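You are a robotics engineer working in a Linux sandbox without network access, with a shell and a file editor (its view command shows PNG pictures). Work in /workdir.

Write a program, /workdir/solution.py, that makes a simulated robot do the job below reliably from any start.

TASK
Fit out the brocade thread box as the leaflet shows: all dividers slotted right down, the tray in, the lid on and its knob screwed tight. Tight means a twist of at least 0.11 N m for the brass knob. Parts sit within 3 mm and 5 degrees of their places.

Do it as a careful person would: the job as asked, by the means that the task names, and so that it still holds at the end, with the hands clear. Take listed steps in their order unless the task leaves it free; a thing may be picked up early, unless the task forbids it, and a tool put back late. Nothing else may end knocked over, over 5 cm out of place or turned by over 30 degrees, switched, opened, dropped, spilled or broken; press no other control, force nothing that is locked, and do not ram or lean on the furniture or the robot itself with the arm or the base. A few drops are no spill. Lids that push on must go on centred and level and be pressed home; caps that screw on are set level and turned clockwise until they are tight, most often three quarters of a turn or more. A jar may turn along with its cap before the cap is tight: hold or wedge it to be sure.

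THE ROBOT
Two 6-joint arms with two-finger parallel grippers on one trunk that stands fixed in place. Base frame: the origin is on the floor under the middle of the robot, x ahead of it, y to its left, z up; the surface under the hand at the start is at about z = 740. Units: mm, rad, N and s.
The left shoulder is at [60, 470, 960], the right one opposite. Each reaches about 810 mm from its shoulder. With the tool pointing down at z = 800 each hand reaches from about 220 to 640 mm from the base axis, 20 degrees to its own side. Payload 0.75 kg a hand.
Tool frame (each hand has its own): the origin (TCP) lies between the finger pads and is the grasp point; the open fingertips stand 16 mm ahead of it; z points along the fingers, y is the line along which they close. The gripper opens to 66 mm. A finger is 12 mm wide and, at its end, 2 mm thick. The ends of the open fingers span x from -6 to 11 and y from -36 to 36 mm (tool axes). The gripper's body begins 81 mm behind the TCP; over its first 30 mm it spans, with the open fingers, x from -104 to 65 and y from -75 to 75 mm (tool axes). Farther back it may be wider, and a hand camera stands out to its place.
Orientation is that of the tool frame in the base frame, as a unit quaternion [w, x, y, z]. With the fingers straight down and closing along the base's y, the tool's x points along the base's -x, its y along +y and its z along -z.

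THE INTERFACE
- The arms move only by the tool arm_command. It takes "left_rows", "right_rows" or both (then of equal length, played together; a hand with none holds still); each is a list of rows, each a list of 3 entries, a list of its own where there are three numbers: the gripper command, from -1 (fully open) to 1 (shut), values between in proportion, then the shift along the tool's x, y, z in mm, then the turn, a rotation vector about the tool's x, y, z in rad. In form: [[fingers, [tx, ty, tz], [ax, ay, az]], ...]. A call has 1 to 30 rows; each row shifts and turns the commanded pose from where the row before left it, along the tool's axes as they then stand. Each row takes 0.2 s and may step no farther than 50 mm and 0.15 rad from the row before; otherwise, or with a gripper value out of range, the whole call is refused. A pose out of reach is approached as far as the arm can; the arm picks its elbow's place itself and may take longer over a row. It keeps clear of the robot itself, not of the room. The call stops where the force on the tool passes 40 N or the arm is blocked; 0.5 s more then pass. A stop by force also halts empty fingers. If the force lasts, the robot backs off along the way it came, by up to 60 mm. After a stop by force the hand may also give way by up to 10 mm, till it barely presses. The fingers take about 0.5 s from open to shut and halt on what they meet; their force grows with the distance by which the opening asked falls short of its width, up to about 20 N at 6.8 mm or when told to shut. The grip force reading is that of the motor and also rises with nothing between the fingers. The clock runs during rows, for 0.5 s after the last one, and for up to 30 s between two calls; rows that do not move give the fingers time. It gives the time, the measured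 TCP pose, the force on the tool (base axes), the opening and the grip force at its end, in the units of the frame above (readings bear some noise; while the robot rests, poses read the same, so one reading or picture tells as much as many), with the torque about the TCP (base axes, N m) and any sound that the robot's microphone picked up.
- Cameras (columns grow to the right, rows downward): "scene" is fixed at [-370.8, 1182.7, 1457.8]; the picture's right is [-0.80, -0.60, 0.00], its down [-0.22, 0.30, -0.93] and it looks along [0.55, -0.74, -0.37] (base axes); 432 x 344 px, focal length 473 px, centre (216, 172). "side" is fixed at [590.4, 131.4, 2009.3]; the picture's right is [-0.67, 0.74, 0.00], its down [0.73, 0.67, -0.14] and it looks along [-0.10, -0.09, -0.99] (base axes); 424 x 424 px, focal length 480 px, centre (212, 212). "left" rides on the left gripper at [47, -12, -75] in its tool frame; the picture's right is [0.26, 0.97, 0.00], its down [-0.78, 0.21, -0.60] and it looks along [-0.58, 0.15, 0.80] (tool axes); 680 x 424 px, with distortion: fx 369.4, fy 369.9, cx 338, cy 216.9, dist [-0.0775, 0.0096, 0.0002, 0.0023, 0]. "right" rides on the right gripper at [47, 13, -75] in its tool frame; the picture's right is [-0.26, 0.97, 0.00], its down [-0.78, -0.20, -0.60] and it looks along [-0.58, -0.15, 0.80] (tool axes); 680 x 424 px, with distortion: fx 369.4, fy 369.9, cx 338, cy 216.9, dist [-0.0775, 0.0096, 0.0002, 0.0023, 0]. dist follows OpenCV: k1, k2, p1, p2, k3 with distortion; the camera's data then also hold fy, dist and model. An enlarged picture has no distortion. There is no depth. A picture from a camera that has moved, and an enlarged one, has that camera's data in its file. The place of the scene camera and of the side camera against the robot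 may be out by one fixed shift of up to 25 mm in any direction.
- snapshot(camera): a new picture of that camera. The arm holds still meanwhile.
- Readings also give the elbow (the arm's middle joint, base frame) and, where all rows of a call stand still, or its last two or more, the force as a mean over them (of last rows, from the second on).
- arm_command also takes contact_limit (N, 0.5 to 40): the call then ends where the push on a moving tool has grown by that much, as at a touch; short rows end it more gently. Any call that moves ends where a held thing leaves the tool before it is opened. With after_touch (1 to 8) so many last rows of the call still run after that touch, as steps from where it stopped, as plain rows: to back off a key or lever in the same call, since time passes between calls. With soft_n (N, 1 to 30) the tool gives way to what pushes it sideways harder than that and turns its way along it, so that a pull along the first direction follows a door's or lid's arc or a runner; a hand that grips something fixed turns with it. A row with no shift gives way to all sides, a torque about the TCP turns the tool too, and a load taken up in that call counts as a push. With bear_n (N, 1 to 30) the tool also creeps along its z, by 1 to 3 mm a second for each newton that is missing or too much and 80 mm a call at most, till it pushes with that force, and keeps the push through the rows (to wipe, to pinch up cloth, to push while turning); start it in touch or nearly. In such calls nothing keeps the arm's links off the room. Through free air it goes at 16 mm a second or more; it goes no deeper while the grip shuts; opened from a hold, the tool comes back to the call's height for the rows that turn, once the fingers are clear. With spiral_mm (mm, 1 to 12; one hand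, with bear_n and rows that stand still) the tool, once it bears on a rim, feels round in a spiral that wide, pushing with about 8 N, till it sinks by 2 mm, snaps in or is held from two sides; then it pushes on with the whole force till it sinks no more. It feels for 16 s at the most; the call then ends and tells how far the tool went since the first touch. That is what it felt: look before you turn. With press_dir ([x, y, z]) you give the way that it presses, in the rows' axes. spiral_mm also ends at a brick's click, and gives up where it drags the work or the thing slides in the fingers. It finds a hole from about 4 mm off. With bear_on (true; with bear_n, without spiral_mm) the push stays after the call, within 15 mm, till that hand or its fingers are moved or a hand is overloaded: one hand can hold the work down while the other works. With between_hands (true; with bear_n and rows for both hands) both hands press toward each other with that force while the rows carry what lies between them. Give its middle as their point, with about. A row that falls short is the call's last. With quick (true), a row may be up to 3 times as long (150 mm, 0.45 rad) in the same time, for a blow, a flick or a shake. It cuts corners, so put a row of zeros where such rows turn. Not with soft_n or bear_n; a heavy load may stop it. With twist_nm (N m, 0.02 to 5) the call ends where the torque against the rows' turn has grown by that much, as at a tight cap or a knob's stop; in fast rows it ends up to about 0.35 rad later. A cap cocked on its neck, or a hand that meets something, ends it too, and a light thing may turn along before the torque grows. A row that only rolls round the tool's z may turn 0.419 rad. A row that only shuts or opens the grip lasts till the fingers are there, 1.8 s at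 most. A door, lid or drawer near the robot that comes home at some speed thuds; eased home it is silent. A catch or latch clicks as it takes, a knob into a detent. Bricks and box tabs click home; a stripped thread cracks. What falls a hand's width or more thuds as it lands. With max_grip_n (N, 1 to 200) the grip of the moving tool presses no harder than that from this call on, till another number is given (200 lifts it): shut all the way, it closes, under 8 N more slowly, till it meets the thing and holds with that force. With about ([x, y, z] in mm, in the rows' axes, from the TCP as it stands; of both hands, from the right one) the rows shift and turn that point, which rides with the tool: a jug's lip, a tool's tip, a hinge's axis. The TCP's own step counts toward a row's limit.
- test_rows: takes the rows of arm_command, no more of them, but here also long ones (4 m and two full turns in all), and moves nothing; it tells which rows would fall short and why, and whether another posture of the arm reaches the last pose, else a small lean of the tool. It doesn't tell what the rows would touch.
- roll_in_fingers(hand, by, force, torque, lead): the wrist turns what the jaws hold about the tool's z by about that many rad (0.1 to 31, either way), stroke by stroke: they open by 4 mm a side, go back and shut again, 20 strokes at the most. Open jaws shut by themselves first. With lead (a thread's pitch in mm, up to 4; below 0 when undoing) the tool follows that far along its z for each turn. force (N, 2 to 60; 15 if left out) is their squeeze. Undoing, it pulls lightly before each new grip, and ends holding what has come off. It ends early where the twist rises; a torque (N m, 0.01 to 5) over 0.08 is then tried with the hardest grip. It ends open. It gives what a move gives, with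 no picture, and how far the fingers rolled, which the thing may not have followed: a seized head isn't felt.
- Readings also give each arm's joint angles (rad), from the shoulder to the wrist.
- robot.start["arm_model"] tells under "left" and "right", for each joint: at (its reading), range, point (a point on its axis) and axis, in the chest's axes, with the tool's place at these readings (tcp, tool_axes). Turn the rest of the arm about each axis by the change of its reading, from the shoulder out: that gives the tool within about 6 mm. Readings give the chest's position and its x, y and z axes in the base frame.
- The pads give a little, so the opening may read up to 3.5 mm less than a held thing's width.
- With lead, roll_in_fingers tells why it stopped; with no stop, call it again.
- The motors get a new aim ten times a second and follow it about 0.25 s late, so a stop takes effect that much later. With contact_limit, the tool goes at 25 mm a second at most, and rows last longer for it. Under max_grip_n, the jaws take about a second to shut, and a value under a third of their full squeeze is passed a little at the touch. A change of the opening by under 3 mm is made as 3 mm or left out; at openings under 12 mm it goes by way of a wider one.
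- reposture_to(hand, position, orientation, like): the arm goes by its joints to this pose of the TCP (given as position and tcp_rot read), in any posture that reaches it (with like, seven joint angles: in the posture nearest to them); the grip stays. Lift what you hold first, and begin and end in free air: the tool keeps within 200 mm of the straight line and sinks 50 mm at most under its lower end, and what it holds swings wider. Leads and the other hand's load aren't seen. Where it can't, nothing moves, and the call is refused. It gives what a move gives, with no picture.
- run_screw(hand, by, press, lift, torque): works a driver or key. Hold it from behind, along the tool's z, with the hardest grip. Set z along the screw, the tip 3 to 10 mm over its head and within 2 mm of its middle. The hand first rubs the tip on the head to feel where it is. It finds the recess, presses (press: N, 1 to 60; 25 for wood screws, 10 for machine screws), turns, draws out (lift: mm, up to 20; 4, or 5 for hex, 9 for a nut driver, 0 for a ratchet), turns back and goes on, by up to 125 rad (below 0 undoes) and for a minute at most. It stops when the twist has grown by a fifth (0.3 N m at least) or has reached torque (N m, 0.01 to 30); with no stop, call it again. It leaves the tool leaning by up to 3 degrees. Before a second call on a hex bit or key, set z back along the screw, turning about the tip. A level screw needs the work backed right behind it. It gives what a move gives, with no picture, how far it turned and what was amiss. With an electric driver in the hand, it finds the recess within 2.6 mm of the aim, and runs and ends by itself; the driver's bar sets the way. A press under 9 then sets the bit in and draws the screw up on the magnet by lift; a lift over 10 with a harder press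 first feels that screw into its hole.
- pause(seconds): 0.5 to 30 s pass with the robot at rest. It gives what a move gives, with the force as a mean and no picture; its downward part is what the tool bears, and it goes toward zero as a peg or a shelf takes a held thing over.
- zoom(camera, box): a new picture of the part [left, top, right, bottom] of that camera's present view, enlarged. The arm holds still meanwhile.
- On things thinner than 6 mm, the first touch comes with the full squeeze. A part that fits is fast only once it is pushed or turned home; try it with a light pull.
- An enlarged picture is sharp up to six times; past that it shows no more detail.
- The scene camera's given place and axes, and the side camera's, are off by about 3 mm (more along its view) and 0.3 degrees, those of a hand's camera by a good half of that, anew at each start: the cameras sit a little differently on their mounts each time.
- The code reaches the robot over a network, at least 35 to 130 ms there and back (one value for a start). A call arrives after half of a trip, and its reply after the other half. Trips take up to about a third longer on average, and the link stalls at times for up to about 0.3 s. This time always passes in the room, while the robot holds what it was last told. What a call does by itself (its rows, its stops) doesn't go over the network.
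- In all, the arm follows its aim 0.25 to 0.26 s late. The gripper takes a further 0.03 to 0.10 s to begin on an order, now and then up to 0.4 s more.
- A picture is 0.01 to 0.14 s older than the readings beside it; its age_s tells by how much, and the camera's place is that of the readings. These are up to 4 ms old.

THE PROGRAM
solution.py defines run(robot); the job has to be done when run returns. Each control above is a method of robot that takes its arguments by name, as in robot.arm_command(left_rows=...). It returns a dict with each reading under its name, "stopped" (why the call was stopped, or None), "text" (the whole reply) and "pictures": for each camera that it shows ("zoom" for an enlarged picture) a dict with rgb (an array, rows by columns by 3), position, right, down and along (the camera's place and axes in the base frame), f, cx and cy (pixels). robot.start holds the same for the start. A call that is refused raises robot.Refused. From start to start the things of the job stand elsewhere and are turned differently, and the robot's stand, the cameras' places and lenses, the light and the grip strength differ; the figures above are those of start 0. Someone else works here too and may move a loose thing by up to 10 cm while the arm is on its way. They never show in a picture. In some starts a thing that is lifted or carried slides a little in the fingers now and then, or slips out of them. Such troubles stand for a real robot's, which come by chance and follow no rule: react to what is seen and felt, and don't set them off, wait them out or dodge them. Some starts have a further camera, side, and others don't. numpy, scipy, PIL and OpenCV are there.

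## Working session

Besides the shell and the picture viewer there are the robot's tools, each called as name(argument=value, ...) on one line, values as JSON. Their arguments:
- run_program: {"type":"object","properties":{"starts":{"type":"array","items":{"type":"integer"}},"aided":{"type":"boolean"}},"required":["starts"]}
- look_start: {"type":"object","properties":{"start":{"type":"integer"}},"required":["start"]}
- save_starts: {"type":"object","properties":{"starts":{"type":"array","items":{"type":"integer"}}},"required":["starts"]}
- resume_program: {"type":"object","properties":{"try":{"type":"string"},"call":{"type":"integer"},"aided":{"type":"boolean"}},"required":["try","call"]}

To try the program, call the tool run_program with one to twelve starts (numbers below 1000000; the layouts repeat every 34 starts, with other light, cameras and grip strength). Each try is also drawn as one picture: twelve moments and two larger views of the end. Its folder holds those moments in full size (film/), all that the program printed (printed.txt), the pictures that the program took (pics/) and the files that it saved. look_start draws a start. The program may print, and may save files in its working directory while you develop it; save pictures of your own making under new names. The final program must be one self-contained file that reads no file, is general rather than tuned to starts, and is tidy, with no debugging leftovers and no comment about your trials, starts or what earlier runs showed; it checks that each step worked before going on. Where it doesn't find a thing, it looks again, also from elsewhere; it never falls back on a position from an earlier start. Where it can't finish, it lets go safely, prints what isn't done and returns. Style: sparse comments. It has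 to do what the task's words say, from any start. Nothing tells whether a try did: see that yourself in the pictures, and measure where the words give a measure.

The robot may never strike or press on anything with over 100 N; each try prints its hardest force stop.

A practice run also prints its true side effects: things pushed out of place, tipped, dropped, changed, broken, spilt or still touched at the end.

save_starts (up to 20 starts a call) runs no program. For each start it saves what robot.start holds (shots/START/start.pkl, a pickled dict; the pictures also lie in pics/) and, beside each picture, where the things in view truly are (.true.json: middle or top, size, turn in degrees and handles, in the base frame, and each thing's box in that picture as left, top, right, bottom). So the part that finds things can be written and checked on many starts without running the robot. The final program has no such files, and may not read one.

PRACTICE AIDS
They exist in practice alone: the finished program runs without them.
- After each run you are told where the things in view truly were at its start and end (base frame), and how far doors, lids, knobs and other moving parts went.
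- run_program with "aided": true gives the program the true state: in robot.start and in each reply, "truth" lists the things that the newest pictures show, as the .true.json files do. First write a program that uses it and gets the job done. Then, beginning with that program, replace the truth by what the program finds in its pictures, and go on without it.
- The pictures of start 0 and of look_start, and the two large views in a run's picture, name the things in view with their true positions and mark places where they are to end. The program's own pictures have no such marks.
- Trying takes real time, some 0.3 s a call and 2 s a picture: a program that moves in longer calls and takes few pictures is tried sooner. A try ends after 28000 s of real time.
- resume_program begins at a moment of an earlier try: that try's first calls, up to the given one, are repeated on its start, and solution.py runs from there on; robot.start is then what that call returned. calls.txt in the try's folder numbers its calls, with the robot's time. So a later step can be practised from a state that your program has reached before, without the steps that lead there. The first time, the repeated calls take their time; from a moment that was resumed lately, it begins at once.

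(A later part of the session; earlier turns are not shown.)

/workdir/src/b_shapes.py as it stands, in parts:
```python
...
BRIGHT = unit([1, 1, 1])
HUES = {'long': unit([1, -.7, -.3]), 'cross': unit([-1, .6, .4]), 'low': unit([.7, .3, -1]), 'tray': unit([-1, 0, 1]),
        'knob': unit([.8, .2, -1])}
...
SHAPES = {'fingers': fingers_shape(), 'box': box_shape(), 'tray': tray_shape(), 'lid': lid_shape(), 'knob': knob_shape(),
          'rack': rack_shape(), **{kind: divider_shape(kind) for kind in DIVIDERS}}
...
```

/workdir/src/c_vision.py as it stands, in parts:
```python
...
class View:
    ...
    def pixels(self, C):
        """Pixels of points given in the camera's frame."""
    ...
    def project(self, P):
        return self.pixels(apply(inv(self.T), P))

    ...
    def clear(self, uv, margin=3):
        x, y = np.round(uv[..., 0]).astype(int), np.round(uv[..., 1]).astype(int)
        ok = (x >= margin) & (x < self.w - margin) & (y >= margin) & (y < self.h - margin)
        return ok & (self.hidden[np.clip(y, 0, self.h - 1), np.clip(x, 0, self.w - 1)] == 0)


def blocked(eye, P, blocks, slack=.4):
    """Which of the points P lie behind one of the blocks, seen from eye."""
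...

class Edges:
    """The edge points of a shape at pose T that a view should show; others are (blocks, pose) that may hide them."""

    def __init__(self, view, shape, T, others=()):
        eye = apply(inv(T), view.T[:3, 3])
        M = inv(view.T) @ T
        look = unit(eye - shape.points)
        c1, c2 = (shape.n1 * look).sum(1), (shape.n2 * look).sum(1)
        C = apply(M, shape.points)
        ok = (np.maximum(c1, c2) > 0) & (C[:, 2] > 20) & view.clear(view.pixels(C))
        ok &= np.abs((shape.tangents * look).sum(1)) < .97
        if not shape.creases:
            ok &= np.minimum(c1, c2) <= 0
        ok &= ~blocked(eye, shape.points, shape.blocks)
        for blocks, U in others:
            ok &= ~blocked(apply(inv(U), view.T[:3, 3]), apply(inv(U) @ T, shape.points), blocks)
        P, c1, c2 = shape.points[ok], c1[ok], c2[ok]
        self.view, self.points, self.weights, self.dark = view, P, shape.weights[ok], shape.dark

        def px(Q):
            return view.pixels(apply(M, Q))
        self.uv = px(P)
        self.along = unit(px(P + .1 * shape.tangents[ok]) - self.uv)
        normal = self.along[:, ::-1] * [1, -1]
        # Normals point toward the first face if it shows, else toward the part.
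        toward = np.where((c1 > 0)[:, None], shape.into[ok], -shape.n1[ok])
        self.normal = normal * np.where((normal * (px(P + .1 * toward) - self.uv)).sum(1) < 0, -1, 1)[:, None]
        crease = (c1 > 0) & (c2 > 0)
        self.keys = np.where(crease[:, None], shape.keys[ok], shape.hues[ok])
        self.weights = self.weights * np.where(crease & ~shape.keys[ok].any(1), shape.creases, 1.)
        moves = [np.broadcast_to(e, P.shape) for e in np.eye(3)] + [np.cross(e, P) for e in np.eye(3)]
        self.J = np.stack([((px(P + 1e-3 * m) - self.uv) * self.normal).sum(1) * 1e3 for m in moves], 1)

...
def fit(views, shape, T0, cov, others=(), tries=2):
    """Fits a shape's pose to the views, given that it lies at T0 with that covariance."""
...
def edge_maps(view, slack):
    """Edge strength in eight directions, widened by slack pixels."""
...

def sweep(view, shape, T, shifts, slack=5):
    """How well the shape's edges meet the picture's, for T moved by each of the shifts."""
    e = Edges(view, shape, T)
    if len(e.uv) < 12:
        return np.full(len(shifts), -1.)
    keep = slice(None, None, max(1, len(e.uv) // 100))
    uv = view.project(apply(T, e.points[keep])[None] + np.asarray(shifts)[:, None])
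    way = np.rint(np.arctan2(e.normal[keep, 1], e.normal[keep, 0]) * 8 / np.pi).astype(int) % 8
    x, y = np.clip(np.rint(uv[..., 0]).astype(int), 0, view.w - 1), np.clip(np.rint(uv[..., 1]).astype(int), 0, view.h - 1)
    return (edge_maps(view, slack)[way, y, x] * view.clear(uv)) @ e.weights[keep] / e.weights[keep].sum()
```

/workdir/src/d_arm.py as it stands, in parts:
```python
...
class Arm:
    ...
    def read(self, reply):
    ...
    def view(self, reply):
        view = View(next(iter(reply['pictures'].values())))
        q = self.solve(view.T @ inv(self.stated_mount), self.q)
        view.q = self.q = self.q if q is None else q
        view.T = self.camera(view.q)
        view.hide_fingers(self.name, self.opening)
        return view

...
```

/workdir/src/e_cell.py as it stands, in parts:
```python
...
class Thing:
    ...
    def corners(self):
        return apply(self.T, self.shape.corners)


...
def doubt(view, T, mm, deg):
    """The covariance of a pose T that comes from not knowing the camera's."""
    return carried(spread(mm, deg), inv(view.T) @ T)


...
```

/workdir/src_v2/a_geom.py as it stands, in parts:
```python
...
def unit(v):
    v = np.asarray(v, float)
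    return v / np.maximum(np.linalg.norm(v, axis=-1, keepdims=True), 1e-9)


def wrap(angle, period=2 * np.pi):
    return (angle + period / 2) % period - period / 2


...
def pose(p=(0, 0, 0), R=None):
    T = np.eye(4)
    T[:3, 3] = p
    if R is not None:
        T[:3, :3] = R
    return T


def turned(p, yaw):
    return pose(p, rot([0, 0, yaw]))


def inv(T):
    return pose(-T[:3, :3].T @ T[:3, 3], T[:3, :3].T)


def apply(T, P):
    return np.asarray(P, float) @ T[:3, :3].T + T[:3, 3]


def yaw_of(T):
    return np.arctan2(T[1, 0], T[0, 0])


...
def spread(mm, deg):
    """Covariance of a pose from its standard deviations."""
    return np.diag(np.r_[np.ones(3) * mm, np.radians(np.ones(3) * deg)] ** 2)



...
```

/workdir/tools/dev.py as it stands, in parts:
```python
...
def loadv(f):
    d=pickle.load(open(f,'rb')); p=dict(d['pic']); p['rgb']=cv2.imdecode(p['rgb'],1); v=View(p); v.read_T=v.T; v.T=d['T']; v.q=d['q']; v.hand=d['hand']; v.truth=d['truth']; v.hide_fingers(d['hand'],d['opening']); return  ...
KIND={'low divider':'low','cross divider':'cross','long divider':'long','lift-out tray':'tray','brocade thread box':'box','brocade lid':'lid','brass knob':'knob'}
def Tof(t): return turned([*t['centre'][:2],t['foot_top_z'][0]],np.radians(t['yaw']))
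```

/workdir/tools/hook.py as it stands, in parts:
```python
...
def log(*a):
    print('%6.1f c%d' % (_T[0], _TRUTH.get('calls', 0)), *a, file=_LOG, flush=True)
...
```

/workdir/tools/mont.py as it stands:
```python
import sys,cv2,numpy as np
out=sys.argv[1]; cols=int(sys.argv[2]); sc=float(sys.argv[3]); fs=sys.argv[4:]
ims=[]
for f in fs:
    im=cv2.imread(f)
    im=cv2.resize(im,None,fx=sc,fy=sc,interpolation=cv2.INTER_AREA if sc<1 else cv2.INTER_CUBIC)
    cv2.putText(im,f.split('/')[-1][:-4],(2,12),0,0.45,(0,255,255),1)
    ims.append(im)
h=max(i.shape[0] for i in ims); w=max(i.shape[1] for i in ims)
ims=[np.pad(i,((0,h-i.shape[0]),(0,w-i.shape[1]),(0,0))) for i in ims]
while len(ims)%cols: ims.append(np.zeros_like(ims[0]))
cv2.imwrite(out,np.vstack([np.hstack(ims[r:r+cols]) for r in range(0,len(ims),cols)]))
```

run_program(starts=[34,36,41,47,51,53,63], aided=true)

```text
start 34: the program ran to its end; ended at 29 s after 21 calls; force stops 0; side effects: none; picture: runs/032_start34/film.png
truly, at the start (base frame, mm): low divider middle [365.0, 200.0, 757.0], turned -90.0 degrees; cross divider middle [405.0, 200.0, 766.0], turned -90.0 degrees; low divider middle [445.0, 200.0, 757.0], turned -90.0 degrees; cross divider middle [485.0, 200.0, 766.0], turned -90.0 degrees; long divider middle [525.0, 200.0, 766.0], turned -90.0 degrees; low divider middle [565.0, 200.0, 757.0], turned -90.0 degrees; cross divider middle [605.0, 200.0, 766.0], turned -90.0 degrees; long divider middle [645.0, 200.0, 766.0], turned -90.0 degrees; lift-out tray middle [394.0, -393.0, 759.0], turned -68.0 degrees; brocade lid middle [595.0, -320.0, 768.0], turned -92.0 degrees; brass knob middle [336.0, -106.0, 755.0], turned -170.0 degrees; brocade thread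 box middle [525.0, -60.0, 785.0], turned -90.0 degrees; cartonnage board middle [505.0, -60.0, 749.0], turned -90.0 degrees
truly, at the end (base frame, mm): low divider middle [365.0, 200.0, 757.0], turned -90.0 degrees; cross divider middle [405.0, 200.0, 766.0], turned -90.0 degrees; low divider middle [445.0, 200.0, 757.0], turned -90.0 degrees; cross divider middle [485.0, 200.0, 766.0], turned -90.0 degrees; long divider middle [525.0, 200.0, 766.0], turned -90.0 degrees; low divider middle [565.0, 200.0, 757.0], turned -90.0 degrees; cross divider middle [605.0, 200.0, 766.0], turned -90.0 degrees; long divider middle [645.0, 200.0, 766.0], turned -90.0 degrees; lift-out tray middle [394.0, -393.0, 759.0], turned -68.0 degrees; brocade lid middle [595.0, -320.0, 768.0], turned -92.0 degrees; brass knob middle [336.0, -106.0, 755.0], turned -170.0 degrees

start 36: the program ran to its end; ended at 29 s after 21 calls; force stops 0; side effects: none; picture: runs/032_start36/film.png
truly, at the start (base frame, mm): low divider middle [465.0, 350.0, 757.0], turned -90.0 degrees; cross divider middle [505.0, 350.0, 766.0], turned -90.0 degrees; low divider middle [545.0, 350.0, 757.0], turned -90.0 degrees; cross divider middle [585.0, 350.0, 766.0], turned -90.0 degrees; long divider middle [625.0, 350.0, 766.0], turned -90.0 degrees; low divider middle [665.0, 350.0, 757.0], turned -90.0 degrees; cross divider middle [705.0, 350.0, 766.0], turned -90.0 degrees; long divider middle [745.0, 350.0, 766.0], turned -90.0 degrees; lift-out tray middle [519.0, -245.0, 759.0], turned -102.0 degrees; brocade lid middle [695.0, -170.0, 768.0], turned -92.0 degrees; brass knob middle [416.0, -33.0, 755.0], turned 21.0 degrees; brocade thread box middle [625.0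, 90.0, 785.0], turned -90.0 degrees; cartonnage board middle [605.0, 90.0, 749.0], turned -90.0 degrees
truly, at the end (base frame, mm): low divider middle [465.0, 350.0, 757.0], turned -90.0 degrees; cross divider middle [505.0, 350.0, 766.0], turned -90.0 degrees; low divider middle [545.0, 350.0, 757.0], turned -90.0 degrees; cross divider middle [585.0, 350.0, 766.0], turned -90.0 degrees; long divider middle [625.0, 350.0, 766.0], turned -90.0 degrees; low divider middle [665.0, 350.0, 757.0], turned -90.0 degrees; cross divider middle [705.0, 350.0, 766.0], turned -90.0 degrees; long divider middle [745.0, 350.0, 766.0], turned -90.0 degrees; lift-out tray middle [519.0, -245.0, 759.0], turned -102.0 degrees; brocade lid middle [695.0, -170.0, 768.0], turned -92.0 degrees; brass knob middle [416.0, -33.0, 755.0], turned 21.0 degrees

start 41: the program ran to its end; ended at 28 s after 21 calls; force stops 0; side effects: none; picture: runs/032_start41/film.png
truly, at the start (base frame, mm): low divider middle [315.0, 250.0, 757.0], turned -90.0 degrees; cross divider middle [355.0, 250.0, 766.0], turned -90.0 degrees; low divider middle [395.0, 250.0, 757.0], turned -90.0 degrees; cross divider middle [435.0, 250.0, 766.0], turned -90.0 degrees; long divider middle [475.0, 250.0, 766.0], turned -90.0 degrees; low divider middle [515.0, 250.0, 757.0], turned -90.0 degrees; cross divider middle [555.0, 250.0, 766.0], turned -90.0 degrees; long divider middle [595.0, 250.0, 766.0], turned -90.0 degrees; lift-out tray middle [352.0, -357.0, 759.0], turned 72.0 degrees; brocade lid middle [545.0, -270.0, 768.0], turned -92.0 degrees; brass knob middle [275.0, -155.0, 755.0], turned -25.0 degrees; brocade thread box middle [475.0, -10.0, 785.0], turned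 -90.0 degrees; cartonnage board middle [455.0, -10.0, 749.0], turned -90.0 degrees
truly, at the end (base frame, mm): low divider middle [315.0, 250.0, 757.0], turned -90.0 degrees; cross divider middle [355.0, 250.0, 766.0], turned -90.0 degrees; low divider middle [395.0, 250.0, 757.0], turned -90.0 degrees; cross divider middle [435.0, 250.0, 766.0], turned -90.0 degrees; long divider middle [475.0, 250.0, 766.0], turned -90.0 degrees; low divider middle [515.0, 250.0, 757.0], turned -90.0 degrees; cross divider middle [555.0, 250.0, 766.0], turned -90.0 degrees; long divider middle [595.0, 250.0, 766.0], turned -90.0 degrees; lift-out tray middle [352.0, -357.0, 759.0], turned 72.0 degrees; brocade lid middle [545.0, -270.0, 768.0], turned -92.0 degrees; brass knob middle [275.0, -155.0, 755.0], turned -25.0 degrees

start 47: the program ran to its end; ended at 28 s after 21 calls; force stops 0; side effects: none; picture: runs/032_start47/film.png
truly, at the start (base frame, mm): low divider middle [465.0, 300.0, 757.0], turned -90.0 degrees; cross divider middle [505.0, 300.0, 766.0], turned -90.0 degrees; low divider middle [545.0, 300.0, 757.0], turned -90.0 degrees; cross divider middle [585.0, 300.0, 766.0], turned -90.0 degrees; long divider middle [625.0, 300.0, 766.0], turned -90.0 degrees; low divider middle [665.0, 300.0, 757.0], turned -90.0 degrees; cross divider middle [705.0, 300.0, 766.0], turned -90.0 degrees; long divider middle [745.0, 300.0, 766.0], turned -90.0 degrees; lift-out tray middle [505.0, -284.0, 759.0], turned -113.0 degrees; brocade lid middle [695.0, -220.0, 768.0], turned -92.0 degrees; brass knob middle [425.0, 10.0, 755.0], turned -135.0 degrees; brocade thread box middle [625.0, 40.0, 785.0], turned -90.0 degrees; cartonnage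 board middle [605.0, 40.0, 749.0], turned -90.0 degrees
truly, at the end (base frame, mm): low divider middle [465.0, 300.0, 757.0], turned -90.0 degrees; cross divider middle [505.0, 300.0, 766.0], turned -90.0 degrees; low divider middle [545.0, 300.0, 757.0], turned -90.0 degrees; cross divider middle [585.0, 300.0, 766.0], turned -90.0 degrees; long divider middle [625.0, 300.0, 766.0], turned -90.0 degrees; low divider middle [665.0, 300.0, 757.0], turned -90.0 degrees; cross divider middle [705.0, 300.0, 766.0], turned -90.0 degrees; long divider middle [745.0, 300.0, 766.0], turned -90.0 degrees; lift-out tray middle [505.0, -284.0, 759.0], turned -113.0 degrees; brocade lid middle [695.0, -220.0, 768.0], turned -92.0 degrees; brass knob middle [425.0, 10.0, 755.0], turned -135.0 degrees

start 51: the program ran to its end; ended at 27 s after 21 calls; force stops 0; side effects: none; picture: runs/032_start51/film.png
truly, at the start (base frame, mm): low divider middle [415.0, 350.0, 757.0], turned -90.0 degrees; cross divider middle [455.0, 350.0, 766.0], turned -90.0 degrees; low divider middle [495.0, 350.0, 757.0], turned -90.0 degrees; cross divider middle [535.0, 350.0, 766.0], turned -90.0 degrees; long divider middle [575.0, 350.0, 766.0], turned -90.0 degrees; low divider middle [615.0, 350.0, 757.0], turned -90.0 degrees; cross divider middle [655.0, 350.0, 766.0], turned -90.0 degrees; long divider middle [695.0, 350.0, 766.0], turned -90.0 degrees; lift-out tray middle [451.0, -165.0, 759.0], turned -176.0 degrees; brocade lid middle [645.0, -170.0, 768.0], turned -92.0 degrees; brass knob middle [393.0, 8.0, 755.0], turned 88.0 degrees; brocade thread box middle [575.0, 90.0, 785.0], turned -90.0 degrees; cartonnage board middle [555.0, 90.0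, 749.0], turned -90.0 degrees
truly, at the end (base frame, mm): low divider middle [415.0, 350.0, 757.0], turned -90.0 degrees; cross divider middle [455.0, 350.0, 766.0], turned -90.0 degrees; low divider middle [495.0, 350.0, 757.0], turned -90.0 degrees; cross divider middle [535.0, 350.0, 766.0], turned -90.0 degrees; long divider middle [575.0, 350.0, 766.0], turned -90.0 degrees; low divider middle [615.0, 350.0, 757.0], turned -90.0 degrees; cross divider middle [655.0, 350.0, 766.0], turned -90.0 degrees; long divider middle [695.0, 350.0, 766.0], turned -90.0 degrees; lift-out tray middle [451.0, -165.0, 759.0], turned -176.0 degrees; brocade lid middle [645.0, -170.0, 768.0], turned -92.0 degrees; brass knob middle [393.0, 8.0, 755.0], turned 88.0 degrees

start 53: the program ran to its end; ended at 26 s after 21 calls; force stops 0; side effects: none; picture: runs/032_start53/film.png
truly, at the start (base frame, mm): low divider middle [365.0, 300.0, 757.0], turned -90.0 degrees; cross divider middle [405.0, 300.0, 766.0], turned -90.0 degrees; low divider middle [445.0, 300.0, 757.0], turned -90.0 degrees; cross divider middle [485.0, 300.0, 766.0], turned -90.0 degrees; long divider middle [525.0, 300.0, 766.0], turned -90.0 degrees; low divider middle [565.0, 300.0, 757.0], turned -90.0 degrees; cross divider middle [605.0, 300.0, 766.0], turned -90.0 degrees; long divider middle [645.0, 300.0, 766.0], turned -90.0 degrees; lift-out tray middle [402.0, -247.0, 759.0], turned -11.0 degrees; brocade lid middle [595.0, -220.0, 768.0], turned -92.0 degrees; brass knob middle [363.0, -25.0, 755.0], turned -70.0 degrees; brocade thread box middle [525.0, 40.0, 785.0], turned -90.0 degrees; cartonnage board middle [505.0, 40.0, 749.0], turned -90.0 degrees
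truly, at the end (base frame, mm): low divider middle [365.0, 300.0, 757.0], turned -90.0 degrees; cross divider middle [405.0, 300.0, 766.0], turned -90.0 degrees; low divider middle [445.0, 300.0, 757.0], turned -90.0 degrees; cross divider middle [485.0, 300.0, 766.0], turned -90.0 degrees; long divider middle [525.0, 300.0, 766.0], turned -90.0 degrees; low divider middle [565.0, 300.0, 757.0], turned -90.0 degrees; cross divider middle [605.0, 300.0, 766.0], turned -90.0 degrees; long divider middle [645.0, 300.0, 766.0], turned -90.0 degrees; lift-out tray middle [402.0, -247.0, 759.0], turned -11.0 degrees; brocade lid middle [595.0, -220.0, 768.0], turned -92.0 degrees; brass knob middle [363.0, -25.0, 755.0], turned -70.0 degrees

start 63: the program ran to its end; ended at 27 s after 21 calls; force stops 0; side effects: none; picture: runs/032_start63/film.png
truly, at the start (base frame, mm): low divider middle [365.0, 150.0, 757.0], turned -90.0 degrees; cross divider middle [405.0, 150.0, 766.0], turned -90.0 degrees; low divider middle [445.0, 150.0, 757.0], turned -90.0 degrees; cross divider middle [485.0, 150.0, 766.0], turned -90.0 degrees; long divider middle [525.0, 150.0, 766.0], turned -90.0 degrees; low divider middle [565.0, 150.0, 757.0], turned -90.0 degrees; cross divider middle [605.0, 150.0, 766.0], turned -90.0 degrees; long divider middle [645.0, 150.0, 766.0], turned -90.0 degrees; lift-out tray middle [415.0, -370.0, 759.0], turned -87.0 degrees; brocade lid middle [595.0, -370.0, 768.0], turned -92.0 degrees; brass knob middle [371.0, -228.0, 755.0], turned -2.0 degrees; brocade thread box middle [525.0, -110.0, 785.0], turned -90.0 degrees; cartonnage board middle [505.0, -110.0, 749.0], turned -90.0 degrees
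truly, at the end (base frame, mm): low divider middle [365.0, 150.0, 757.0], turned -90.0 degrees; cross divider middle [405.0, 150.0, 766.0], turned -90.0 degrees; low divider middle [445.0, 150.0, 757.0], turned -90.0 degrees; cross divider middle [485.0, 150.0, 766.0], turned -90.0 degrees; long divider middle [525.0, 150.0, 766.0], turned -90.0 degrees; low divider middle [565.0, 150.0, 757.0], turned -90.0 degrees; cross divider middle [605.0, 150.0, 766.0], turned -90.0 degrees; long divider middle [645.0, 150.0, 766.0], turned -90.0 degrees; lift-out tray middle [415.0, -370.0, 759.0], turned -87.0 degrees; brocade lid middle [595.0, -370.0, 768.0], turned -92.0 degrees; brass knob middle [371.0, -228.0, 755.0], turned -2.0 degrees
```

```bash
cd /workdir; ls -d runs/03[12]*; rm -f /tmp/m.png; python3 tools/mont.py /tmp/m.png 6 0.42 runs/03[12]*/v00[1-6].jpg
```

```text
runs/032_start34
runs/032_start36
runs/032_start41
runs/032_start47
runs/032_start51
runs/032_start53
runs/032_start63
```

View /tmp/m.png

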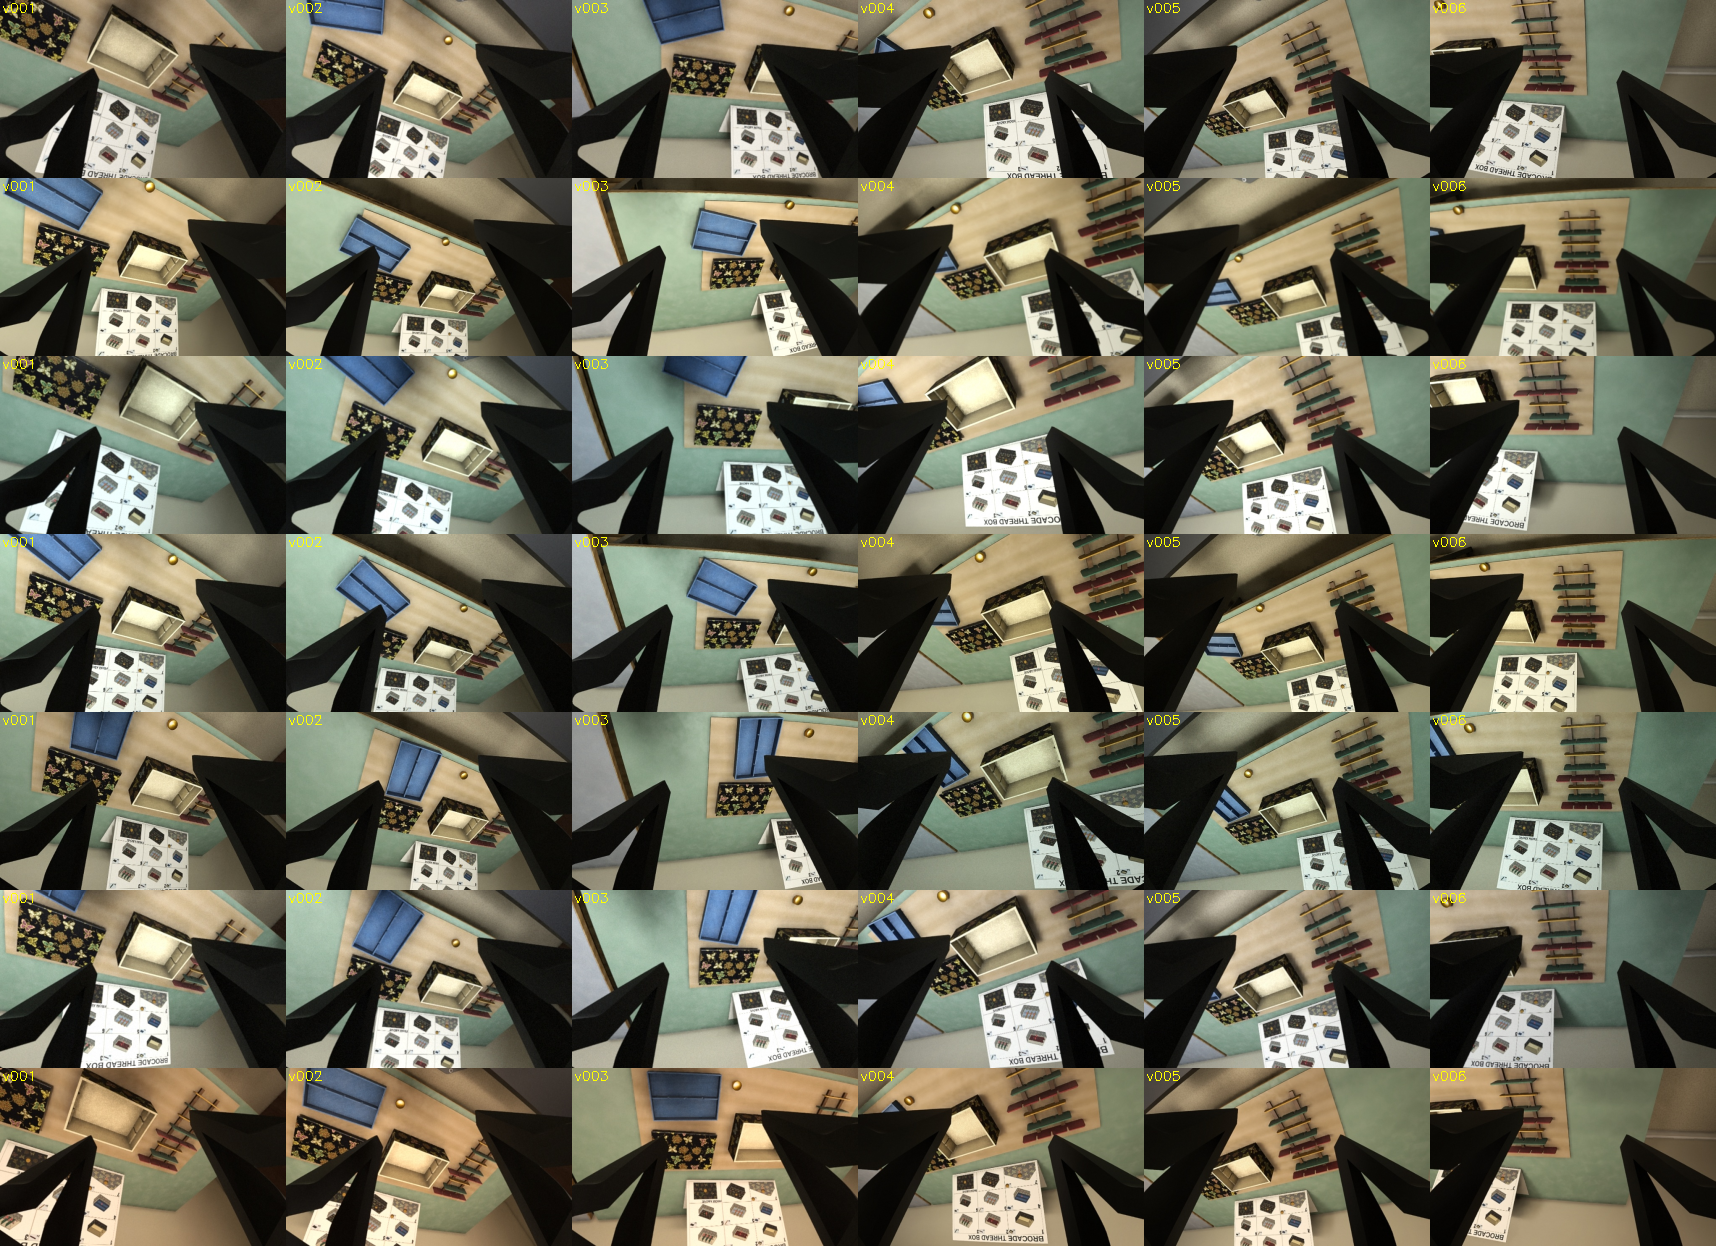

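```bash
cd /workdir; python3 - <<'EOF'
p='src/c_vision.py'; s=open(p).read()
s=s.replace('''class Edges:''','''def showing(shape, eye):
    """Which of a shape's edge points show from an eye in its frame, and how squarely their two faces look at it."""
    look = unit(eye - shape.points)
    c1, c2 = (shape.n1 * look).sum(1), (shape.n2 * look).sum(1)
    ok = (np.maximum(c1, c2) > 0) & (np.abs((shape.tangents * look).sum(1)) < .97)
    if not shape.creases:
        ok &= np.minimum(c1, c2) <= 0
    return ok & ~blocked(eye, shape.points, shape.blocks), c1, c2


class Edges:''')
a=s.index("        eye = apply(inv(T), view.T[:3, 3])\n        M ="); b=s.index("        for blocks, U in others:")
s=s[:a]+'''        ok, c1, c2 = showing(shape, apply(inv(T), view.T[:3, 3]))
        M = inv(view.T) @ T
        C = apply(M, shape.points)
        ok &= (C[:, 2] > 20) & view.clear(view.pixels(C))
'''+s[b:]
a=s.index("def sweep(")
s=s[:a]+'''def sweep(view, shape, spots, turns, slack):
    """The upright poses, among the spots and turns, at which the shape's edges best meet the picture's; best first."""
    spots = spots[view.clear(view.project(spots + shape.corners.mean(0)), -60)]
    tiles = np.floor(spots[:, :2] / 130) @ [1, 100]
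    maps, found = edge_maps(view, slack), []
    for tile, turn in product(np.unique(tiles), turns):
        shifts = spots[tiles == tile]
        T = turned(shifts.mean(0), turn)
        keep = np.flatnonzero(showing(shape, apply(inv(T), view.T[:3, 3]))[0])
        keep = keep[::max(1, len(keep) // 80)]
        P, w = apply(T, shape.points[keep]), shape.weights[keep]
        d = view.project(P + shape.tangents[keep] @ T[:3, :3].T) - view.project(P)
        way = np.rint(np.arctan2(d[:, 0], -d[:, 1]) * 8 / np.pi).astype(int) % 8
        uv = view.project(P + (shifts - T[:3, 3])[:, None])
        x, y = np.clip(np.rint(uv), 0, [view.w - 1, view.h - 1]).astype(int).transpose(2, 0, 1)
        score = (maps[way, y, x] * view.clear(uv)) @ w / w.sum()
        found += [(score[i], shifts[i], turn) for i in np.argsort(-score)[:40 // len(turns) + 1]]
    poses = []
    for _, p, turn in sorted(found, key=lambda f: -f[0]):
        if all(np.linalg.norm(p - T[:3, 3]) > 18 or abs(wrap(turn - yaw_of(T), np.pi)) > .2 for T in poses):
            poses.append(turned(p, turn))
            yield poses[-1]


def tint(view, shape, T):
    """How a shape at T differs from the ground around it, as the logarithm of the ratio of their colours."""
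    rng = np.random.default_rng(0)
    blocks = shape.blocks[rng.integers(len(shape.blocks), size=300)]
    inner = blocks[:, 0] + (blocks[:, 1] - blocks[:, 0]) * rng.uniform(.15, .85, (300, 3))
    around = unit(rng.normal(size=(300, 3)) * [1, 1, 0]) * (np.abs(shape.corners[0, :2]).max() + rng.uniform(15, 60, (300, 1)))
    colours = []
    for P in (inner, around):
        uv = view.project(apply(T, P))
        x, y = np.rint(uv[view.clear(uv)]).astype(int).T
        if len(x) < 30:
            return np.zeros(3)
        colours.append(np.log(view.smooth[y, x] + 8))
    bright = colours[1].sum(1) >= np.percentile(colours[1].sum(1), 50)
    return np.median(colours[0], axis=0) - np.median(colours[1][bright], axis=0)
'''
open(p,'w').write(s)
EOF
cat > /tmp/s1.py <<'EOF'
exec(open('/workdir/tools/dev.py').read())
sys.path.append('/workdir/tools'); from lay import layout
from itertools import islice
kind=sys.argv[1]; step=float(sys.argv[2]); dturn=float(sys.argv[3]); slack=int(sys.argv[4]); K=int(sys.argv[5])
for d in sorted(glob.glob('/workdir/runs/032*')):
    k=int(d.split('start')[1])%34
    truth={}
    vs=[loadv(f) for f in sorted(glob.glob(d+'/v00[1-6].pkl'))]
    for v in vs:
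        for t in v.truth:
            if t['name'] in KIND: truth[(KIND[t['name']],tuple(t['centre']))]=Tof(t)
    B=[T for (n,_),T in truth.items() if n=='box'][0]
    want=[T for (n,_),T in truth.items() if n==kind] if kind!='rack' else [pose((-20,260,0))@B]
    for i,v in enumerate(vs):
        if str(i+1) not in sys.argv[6]: continue
        t0=time.time()
        spots=np.array([(x,y,758 if kind=='lid' else 746) for x in np.arange(230,B[0,3]+190 if kind!='box' else 800,step) for y in np.arange(-540,520,step)])
        out=[]
        for T in islice(sweep(v,SHAPES[kind],spots,np.radians(np.arange(0,180,dturn)),slack),K):
            f=fit([v],SHAPES[kind],T,spread([step*.6,step*.6,.4],[.15,.15,min(dturn*.6,4)])+doubt(v,T,6,2) if kind!='knob' else spread([3,3,1],[.5,.5,1]),tries=2)
            e=min(np.linalg.norm(W[:2,3]-f.T[:2,3]) for W in want)
            c=tint(v,SHAPES[kind],f.T)
            out.append('%s%.2f/%d e%.0f'%('*' if e<(45 if kind!='rack' else 30) else ' ',f.score,f.count,e)+(' [%.1f %.1f]'%(c.mean(),(c-c.mean())@HUES.get(kind,BRIGHT)) if kind not in('box','rack') else ''))
        print(k,i+1,'%.1fs'%(time.time()-t0),'|'.join(out))
EOF
python3 /tmp/s1.py box 10 6 7 4 1245
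```

```text
0 1 1.7s *0.87/383 e4|*0.65/290 e11|*0.77/349 e2|*0.87/383 e4
0 2 2.0s *0.81/355 e11| 0.42/196 e56| 0.46/233 e194|*0.81/356 e11
0 4 1.9s *0.88/274 e9| 0.26/143 e258| 0.30/126 e223| 0.47/191 e227
0 5 1.9s *0.84/344 e9|*0.84/344 e8|*0.84/345 e9| 0.45/201 e50
2 1 1.7s *0.84/350 e15|*0.84/350 e15|*0.84/350 e15| 0.45/211 e74
2 2 2.0s *0.81/345 e15|*0.82/345 e15| 0.51/228 e48| 0.53/261 e127
2 4 1.9s  0.54/247 e230| 0.54/246 e228| 0.54/244 e230|*0.77/275 e25
2 5 2.0s *0.73/333 e29| 0.59/274 e234| 0.59/273 e235| 0.59/268 e233
7 1 1.8s *0.85/277 e25|*0.85/277 e26|*0.35/166 e34| 0.36/150 e273
7 2 2.0s *0.78/316 e26|*0.38/184 e37|*0.78/316 e26| 0.41/195 e271
7 4 1.9s *0.87/281 e24|*0.87/281 e24|*0.37/164 e17| 0.33/153 e112
7 5 1.9s *0.78/246 e33| 0.43/220 e219| 0.35/168 e250| 0.31/168 e282
13 1 1.8s *0.85/350 e12|*0.40/188 e30| 0.44/206 e61| 0.47/204 e51
13 2 2.1s *0.83/344 e13| 0.56/270 e204| 0.56/279 e206|*0.45/227 e33
13 4 1.9s  0.62/275 e206| 0.62/281 e207|*0.87/276 e7| 0.44/203 e210
13 5 2.0s *0.85/344 e13| 0.67/289 e205| 0.67/293 e204| 0.49/228 e162
17 1 1.8s *0.88/316 e1| 0.45/230 e204| 0.38/165 e78|*0.88/315 e1
17 2 2.1s *0.85/351 e7|*0.85/351 e7| 0.52/225 e186|*0.52/238 e29
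17 4 2.0s *0.88/361 e14| 0.60/265 e209| 0.52/212 e196| 0.60/263 e211
17 5 2.1s *0.86/353 e18| 0.55/268 e200| 0.58/276 e200|*0.48/201 e28
19 1 1.8s *0.84/311 e17|*0.84/309 e17| 0.43/195 e58| 0.36/174 e213
19 2 2.0s *0.80/350 e14|*0.80/350 e14| 0.40/210 e217|*0.44/192 e42
19 4 1.8s *0.89/346 e27|*0.89/345 e27| 0.23/118 e216|*0.65/272 e31
19 5 1.9s *0.82/347 e32|*0.64/301 e37| 0.63/242 e242|*0.42/192 e21
29 1 1.7s *0.86/355 e23|*0.86/354 e23|*0.86/357 e23|*0.87/353 e23
29 2 2.1s *0.82/300 e31| 0.34/178 e191| 0.50/217 e218| 0.40/204 e186
29 4 1.9s *0.86/201 e19| 0.45/234 e225| 0.38/181 e256| 0.35/139 e275
29 5 1.9s *0.82/271 e25| 0.42/196 e217| 0.44/204 e47| 0.43/196 e215
```

```bash
cd /workdir; echo tray; python3 /tmp/s1.py tray 10 6 7 3 23; echo lid;  python3 /tmp/s1.py lid 10 6 7 4 23; echo knob; python3 /tmp/s1.py knob 4 180 3 4 24; echo rack; python3 /tmp/s1.py rack 8 4 5 5 56
```

```text
tray
0 2 1.6s  0.30/146 e49 [-0.6 0.5]| 0.34/236 e605 [-0.4 0.0]| 0.31/202 e569 [-0.5 -0.1]
0 3 1.3s *0.48/214 e11 [-1.1 0.5]| 0.33/195 e64 [-0.9 0.5]| 0.33/215 e218 [-1.1 -0.2]
2 2 1.9s  0.43/238 e52 [-0.4 0.2]| 0.31/209 e309 [-0.5 -0.0]| 0.41/265 e578 [-0.7 -0.1]
2 3 1.5s *0.54/320 e19 [-1.0 0.3]| 0.44/247 e64 [-0.6 0.2]| 0.36/223 e67 [-0.9 0.3]
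7 2 1.5s *0.49/167 e27 [-1.0 0.4]| 0.30/159 e712 [-0.6 -0.2]| 0.28/147 e63 [-0.7 0.4]
7 3 1.2s *0.49/168 e25 [-1.0 0.6]| 0.32/210 e248 [-1.3 -0.2]| 0.32/189 e255 [-1.1 -0.2]
13 2 1.9s *0.53/263 e13 [-1.0 0.4]| 0.42/232 e73 [-0.8 0.2]| 0.32/213 e358 [-0.5 -0.0]
13 3 1.5s *0.53/316 e13 [-0.9 0.4]| 0.44/233 e68 [-0.7 0.1]| 0.35/214 e60 [-0.8 0.4]
17 2 1.6s *0.57/322 e5 [-1.1 0.5]| 0.35/201 e63 [-0.5 0.5]| 0.35/197 e63 [-0.5 0.5]
17 3 1.4s *0.59/307 e4 [-1.2 0.5]| 0.42/241 e186 [-1.2 -0.1]|*0.59/308 e4 [-1.2 0.5]
19 2 1.7s *0.51/263 e23 [-0.8 0.6]|*0.51/260 e23 [-0.8 0.6]|*0.52/292 e23 [-0.8 0.6]
19 3 1.4s *0.57/249 e21 [-1.0 0.6]| 0.29/191 e92 [-0.9 0.3]| 0.36/230 e189 [-1.1 -0.1]
29 2 1.7s *0.51/273 e21 [-0.9 0.6]| 0.37/221 e81 [-0.9 0.5]| 0.30/190 e541 [-0.3 -0.0]
29 3 1.4s *0.50/322 e26 [-1.0 0.5]| 0.58/212 e48 [-0.9 0.4]| 0.38/243 e82 [-0.9 0.5]
lid
0 2 1.4s  0.78/89 e294 [-0.0 0.0]| 0.65/108 e510 [-0.7 0.0]| 0.77/91 e308 [-0.1 -0.0]| 0.42/70 e428 [-0.4 0.0]
0 3 1.1s *0.91/121 e8 [-1.3 0.0]| 0.56/74 e79 [-0.6 0.0]|*0.91/121 e7 [-1.3 0.0]|*0.61/65 e37 [-0.9 -0.0]
2 2 1.7s  0.57/79 e247 [-0.2 0.0]| 0.59/67 e263 [-0.1 0.0]| 0.59/82 e276 [-0.2 -0.0]| 0.51/85 e460 [-0.8 0.0]
2 3 1.4s *0.92/137 e31 [-1.1 0.0]|*0.92/137 e32 [-1.1 0.0]| 0.60/55 e233 [-0.2 0.0]| 0.67/62 e225 [-0.3 0.0]
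7 2 1.3s  0.65/76 e294 [0.2 0.0]| 0.78/86 e339 [-0.0 0.0]| 0.65/58 e332 [0.1 0.0]| 0.76/87 e358 [-0.1 -0.0]
7 3 1.0s *0.85/122 e20 [-1.1 0.0]|*0.84/122 e19 [-1.0 -0.0]|*0.76/88 e27 [-1.2 -0.0]| 0.66/55 e58 [-1.0 0.0]
13 2 1.7s  0.57/80 e557 [-0.7 0.0]| 0.69/73 e341 [-0.2 -0.0]| 0.56/63 e390 [-0.3 -0.0]| 0.62/66 e141 [-0.2 0.0]
13 3 1.3s *0.91/137 e15 [-1.2 -0.0]| 0.79/91 e195 [-0.3 0.0]|*0.82/101 e8 [-1.5 -0.0]| 0.40/59 e150 [-0.3 -0.0]
17 2 1.6s  0.65/79 e288 [0.0 -0.0]| 0.84/91 e183 [-0.3 0.0]| 0.57/77 e97 [-0.5 -0.0]| 0.62/82 e330 [-0.2 0.0]
17 3 1.2s  0.49/63 e191 [-0.1 0.0]|*0.94/115 e16 [-1.2 -0.0]|*0.92/115 e15 [-1.2 0.0]| 0.42/60 e98 [-0.6 0.0]
19 2 1.4s  0.79/108 e294 [-0.1 0.0]| 0.63/78 e119 [-0.3 -0.0]| 0.61/82 e323 [-0.1 -0.0]| 0.79/107 e294 [-0.1 -0.0]
19 3 1.1s *0.93/133 e22 [-1.1 -0.0]|*0.90/133 e21 [-1.1 0.0]| 0.81/58 e216 [-0.3 -0.0]|*0.93/133 e21 [-1.1 0.0]
29 2 1.4s  0.76/77 e282 [-0.0 0.0]| 0.71/82 e318 [-0.2 -0.0]| 0.59/107 e497 [-0.7 -0.0]|*0.58/45 e44 [-0.8 -0.0]
29 3 1.2s *0.63/72 e9 [-1.0 -0.0]| 0.61/56 e204 [-0.7 -0.0]| 0.59/58 e200 [-0.7 0.0]| 0.45/53 e82 [-0.2 0.0]
knob
0 2 0.2s *0.91/34 e12 [0.1 0.4]| 0.45/20 e383 [-0.3 0.1]| 0.27/14 e217 [-1.6 0.1]| 0.16/7 e305 [-0.2 -0.0]
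0 4 0.2s *0.94/33 e12 [0.2 0.1]| 0.73/25 e353 [0.1 0.1]| 0.32/12 e297 [-2.0 0.1]| 0.40/18 e498 [-1.1 0.1]
2 2 0.2s *0.91/33 e25 [-0.1 0.3]| 0.73/32 e303 [0.1 0.2]| 0.26/9 e306 [-0.2 -0.0]| 0.77/17 e342 [0.1 0.1]
2 4 0.2s *0.70/30 e18 [0.2 -0.0]| 0.66/30 e349 [0.0 0.1]| 0.42/19 e354 [-1.2 0.2]| 0.64/30 e324 [0.2 0.2]
7 2 0.2s *0.83/34 e31 [0.2 0.1]| 0.32/12 e222 [-1.6 -0.2]| 0.20/8 e205 [-1.7 -0.0]| 0.24/13 e506 [-0.2 0.0]
7 4 0.2s  0.44/19 e436 [-1.0 0.1]| 0.08/5 e433 [-1.0 -0.2]| 0.19/7 e301 [-1.9 -0.2]| 0.10/4 e121 [-1.7 -0.3]
13 2 0.2s *0.81/27 e20 [-0.4 0.6]| 0.71/28 e317 [0.2 0.3]| 0.28/13 e244 [-1.7 -0.2]| 0.45/18 e428 [-0.9 0.2]
13 4 0.2s *0.82/33 e10 [0.2 0.0]| 0.53/23 e300 [-1.1 0.2]| 0.01/0 e388 [-1.0 -0.3]| 0.69/31 e386 [0.0 0.1]
17 2 0.2s *0.90/34 e7 [-0.2 0.5]| 0.75/34 e285 [0.1 0.1]| 0.68/28 e326 [0.1 0.1]| 0.33/14 e209 [-1.6 -0.2]
17 4 0.2s *0.93/24 e14 [0.3 -0.0]| 0.46/18 e386 [-1.1 0.2]| 0.68/25 e288 [-0.2 0.4]| 0.71/33 e303 [0.0 0.1]
19 2 0.2s *0.95/34 e26 [-0.2 0.4]| 0.80/27 e292 [0.3 0.3]| 0.23/11 e115 [-1.8 -0.0]| 0.21/11 e214 [-1.5 -0.2]
19 4 0.2s *0.74/28 e37 [0.2 -0.0]| 0.38/21 e140 [-1.3 0.2]| 0.49/23 e349 [-1.1 0.1]| 0.72/32 e353 [0.0 0.1]
29 2 0.2s *0.87/34 e25 [0.3 0.1]| 0.20/8 e416 [-0.2 0.0]| 0.39/21 e355 [-0.2 0.1]| 0.38/16 e448 [-1.0 0.2]
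29 4 0.2s *0.89/31 e23 [-0.0 0.2]| 0.46/23 e530 [-1.0 0.2]| 0.46/19 e393 [-1.0 0.1]| 0.00/0 e392 [-1.0 -0.3]
rack
0 5 3.2s  0.40/106 e270| 0.41/106 e277| 0.37/94 e409| 0.35/93 e329| 0.38/94 e379
0 6 2.4s  0.33/74 e200|*0.58/141 e13| 0.40/70 e225| 0.42/74 e216| 0.24/56 e210
2 5 3.9s  0.37/104 e372| 0.30/77 e370| 0.32/94 e399| 0.31/75 e599| 0.30/81 e382
2 6 2.9s  0.38/107 e258| 0.34/77 e311| 0.34/70 e199| 0.33/95 e237| 0.34/102 e265
7 5 3.1s  0.36/106 e406| 0.33/96 e434| 0.37/96 e342| 0.28/67 e544| 0.30/74 e505
7 6 2.5s  0.27/76 e142| 0.24/68 e140| 0.21/58 e81| 0.28/62 e214| 0.51/99 e30
13 5 4.0s  0.38/104 e381| 0.33/85 e350| 0.33/87 e341| 0.37/109 e423| 0.41/121 e491
13 6 3.0s  0.38/105 e299| 0.40/83 e402| 0.40/81 e372| 0.32/83 e246| 0.28/72 e216
17 5 3.5s  0.35/83 e359| 0.34/93 e343| 0.44/99 e485| 0.39/115 e515| 0.36/65 e266
17 6 2.6s  0.37/98 e204| 0.43/106 e240| 0.37/96 e204| 0.43/93 e277|*0.43/127 e17
19 5 3.2s  0.43/121 e412| 0.37/98 e326| 0.38/107 e487| 0.39/112 e394| 0.39/110 e311
19 6 2.4s  0.46/108 e30| 0.36/76 e146| 0.25/46 e151| 0.24/48 e236| 0.31/87 e53
29 5 3.3s  0.37/110 e334| 0.35/87 e372| 0.31/79 e352| 0.38/99 e411| 0.39/99 e425
29 6 2.5s  0.24/56 e73| 0.58/85 e59| 0.20/49 e85|*0.55/103 e20| 0.23/57 e221
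```

```bash
cd /workdir; echo long; python3 /tmp/s1.py long 6 4 5 5 456
```

```text
long
0 4 3.0s *0.76/182 e11 [-1.2 0.2]|*0.78/136 e11 [-1.3 0.3]| 0.36/50 e578 [-0.6 0.0]| 0.36/72 e546 [-0.8 -0.0]|*0.27/89 e35 [-0.7 0.0]
0 5 3.5s  0.15/46 e118 [-0.1 -0.0]| 0.21/46 e166 [0.1 0.2]| 0.39/123 e309 [-1.6 0.1]| 0.45/105 e231 [-0.6 0.1]|*0.82/122 e12 [-1.3 0.3]
0 6 2.6s *0.83/210 e10 [-1.2 0.3]| 0.58/159 e147 [0.1 0.2]| 0.56/156 e157 [0.1 0.2]| 0.59/138 e168 [-0.2 0.2]| 0.32/108 e243 [-1.6 0.0]
2 4 3.7s  0.49/116 e507 [-0.7 0.1]| 0.21/66 e677 [-0.4 0.0]| 0.47/105 e530 [-0.7 0.1]|*0.73/160 e26 [-1.4 0.3]|*0.81/136 e30 [-1.4 0.5]
2 5 4.1s  0.26/53 e207 [-1.5 0.1]| 0.18/65 e215 [-0.2 -0.0]| 0.44/127 e320 [-1.1 0.2]| 0.23/76 e458 [-1.0 0.1]| 0.23/72 e465 [-1.2 0.0]
2 6 3.1s *0.76/201 e31 [-1.4 0.4]|*0.74/186 e26 [-1.4 0.3]| 0.45/139 e438 [-0.7 0.1]| 0.28/83 e209 [-1.6 0.1]| 0.46/131 e365 [-0.6 0.1]
7 4 2.8s *0.73/194 e18 [-1.3 0.3]| 0.29/72 e310 [-1.0 0.1]| 0.34/68 e653 [-1.0 -0.1]| 0.29/84 e332 [-1.0 0.1]|*0.44/122 e39 [-1.1 0.5]
7 5 3.2s *0.74/183 e25 [-1.3 0.2]| 0.15/48 e139 [-0.5 0.0]| 0.41/88 e106 [-1.1 0.2]| 0.27/73 e58 [-0.7 0.1]| 0.44/128 e528 [-0.9 0.3]
7 6 2.6s *0.77/207 e31 [-1.2 0.4]| 0.61/146 e118 [0.0 0.2]| 0.31/106 e313 [-1.5 0.1]| 0.29/72 e330 [-0.5 -0.0]|*0.67/178 e27 [-1.1 0.1]
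13 4 4.0s *0.78/168 e4 [-1.4 0.3]| 0.51/127 e441 [-0.6 0.1]|*0.85/135 e12 [-1.3 0.6]|*0.80/120 e42 [-1.2 0.6]| 0.53/74 e515 [-0.8 0.1]
13 5 4.5s  0.38/123 e174 [-1.5 0.1]| 0.41/143 e291 [-0.9 0.2]| 0.47/135 e306 [-1.8 0.1]| 0.20/69 e176 [-0.9 0.1]| 0.26/93 e163 [-0.9 0.1]
13 6 3.4s *0.85/201 e19 [-1.4 0.4]|*0.79/196 e15 [-1.3 0.3]| 0.63/177 e400 [-1.0 0.1]| 0.42/95 e379 [-1.6 0.1]| 0.36/100 e466 [-1.3 0.0]
17 4 3.8s  0.24/70 e165 [0.2 -0.1]| 0.49/139 e605 [-1.1 0.1]| 0.46/116 e664 [-1.0 0.1]| 0.21/47 e171 [-0.1 -0.0]|*0.78/143 e13 [-1.4 0.3]
17 5 4.0s  0.49/92 e354 [-0.7 0.1]| 0.32/82 e173 [-1.4 0.1]|*0.78/129 e18 [-1.4 0.3]| 0.13/31 e327 [-0.3 -0.1]| 0.38/122 e310 [-1.7 0.0]
17 6 2.9s *0.87/201 e17 [-1.4 0.4]|*0.78/191 e16 [-1.3 0.3]|*0.76/141 e38 [-1.2 0.5]| 0.16/44 e386 [-0.1 0.0]| 0.15/48 e109 [-0.6 -0.0]
19 4 3.1s *0.76/196 e26 [-1.3 0.3]| 0.34/92 e661 [-0.3 -0.1]| 0.38/72 e656 [-0.6 0.3]| 0.30/66 e327 [-1.2 0.1]| 0.31/97 e620 [-0.5 -0.3]
19 5 3.5s *0.77/168 e31 [-1.4 0.3]| 0.51/116 e341 [-0.6 0.0]| 0.38/121 e344 [-1.5 0.1]| 0.51/142 e318 [-0.6 0.1]| 0.28/78 e203 [-1.6 0.1]
19 6 2.7s *0.79/210 e30 [-1.3 0.3]| 0.26/90 e350 [-1.6 0.1]| 0.24/81 e302 [-1.6 0.0]| 0.25/61 e115 [0.1 0.1]| 0.54/147 e79 [-1.2 0.4]
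29 4 3.2s *0.82/169 e10 [-1.3 0.4]|*0.76/182 e9 [-1.2 0.2]| 0.37/46 e545 [-0.7 0.1]| 0.34/55 e522 [-0.8 -0.0]| 0.18/62 e130 [-0.6 0.1]
29 5 3.5s  0.59/146 e173 [0.1 0.2]| 0.59/119 e194 [0.0 0.2]| 0.26/86 e136 [-0.6 0.1]| 0.57/149 e274 [-0.6 0.1]|*0.89/151 e19 [-1.4 0.4]
29 6 2.9s *0.80/163 e21 [-1.2 0.5]| 0.52/156 e131 [-0.2 0.2]| 0.41/118 e101 [-0.7 0.2]| 0.39/112 e100 [-1.0 0.2]| 0.50/145 e139 [-0.3 0.1]
```

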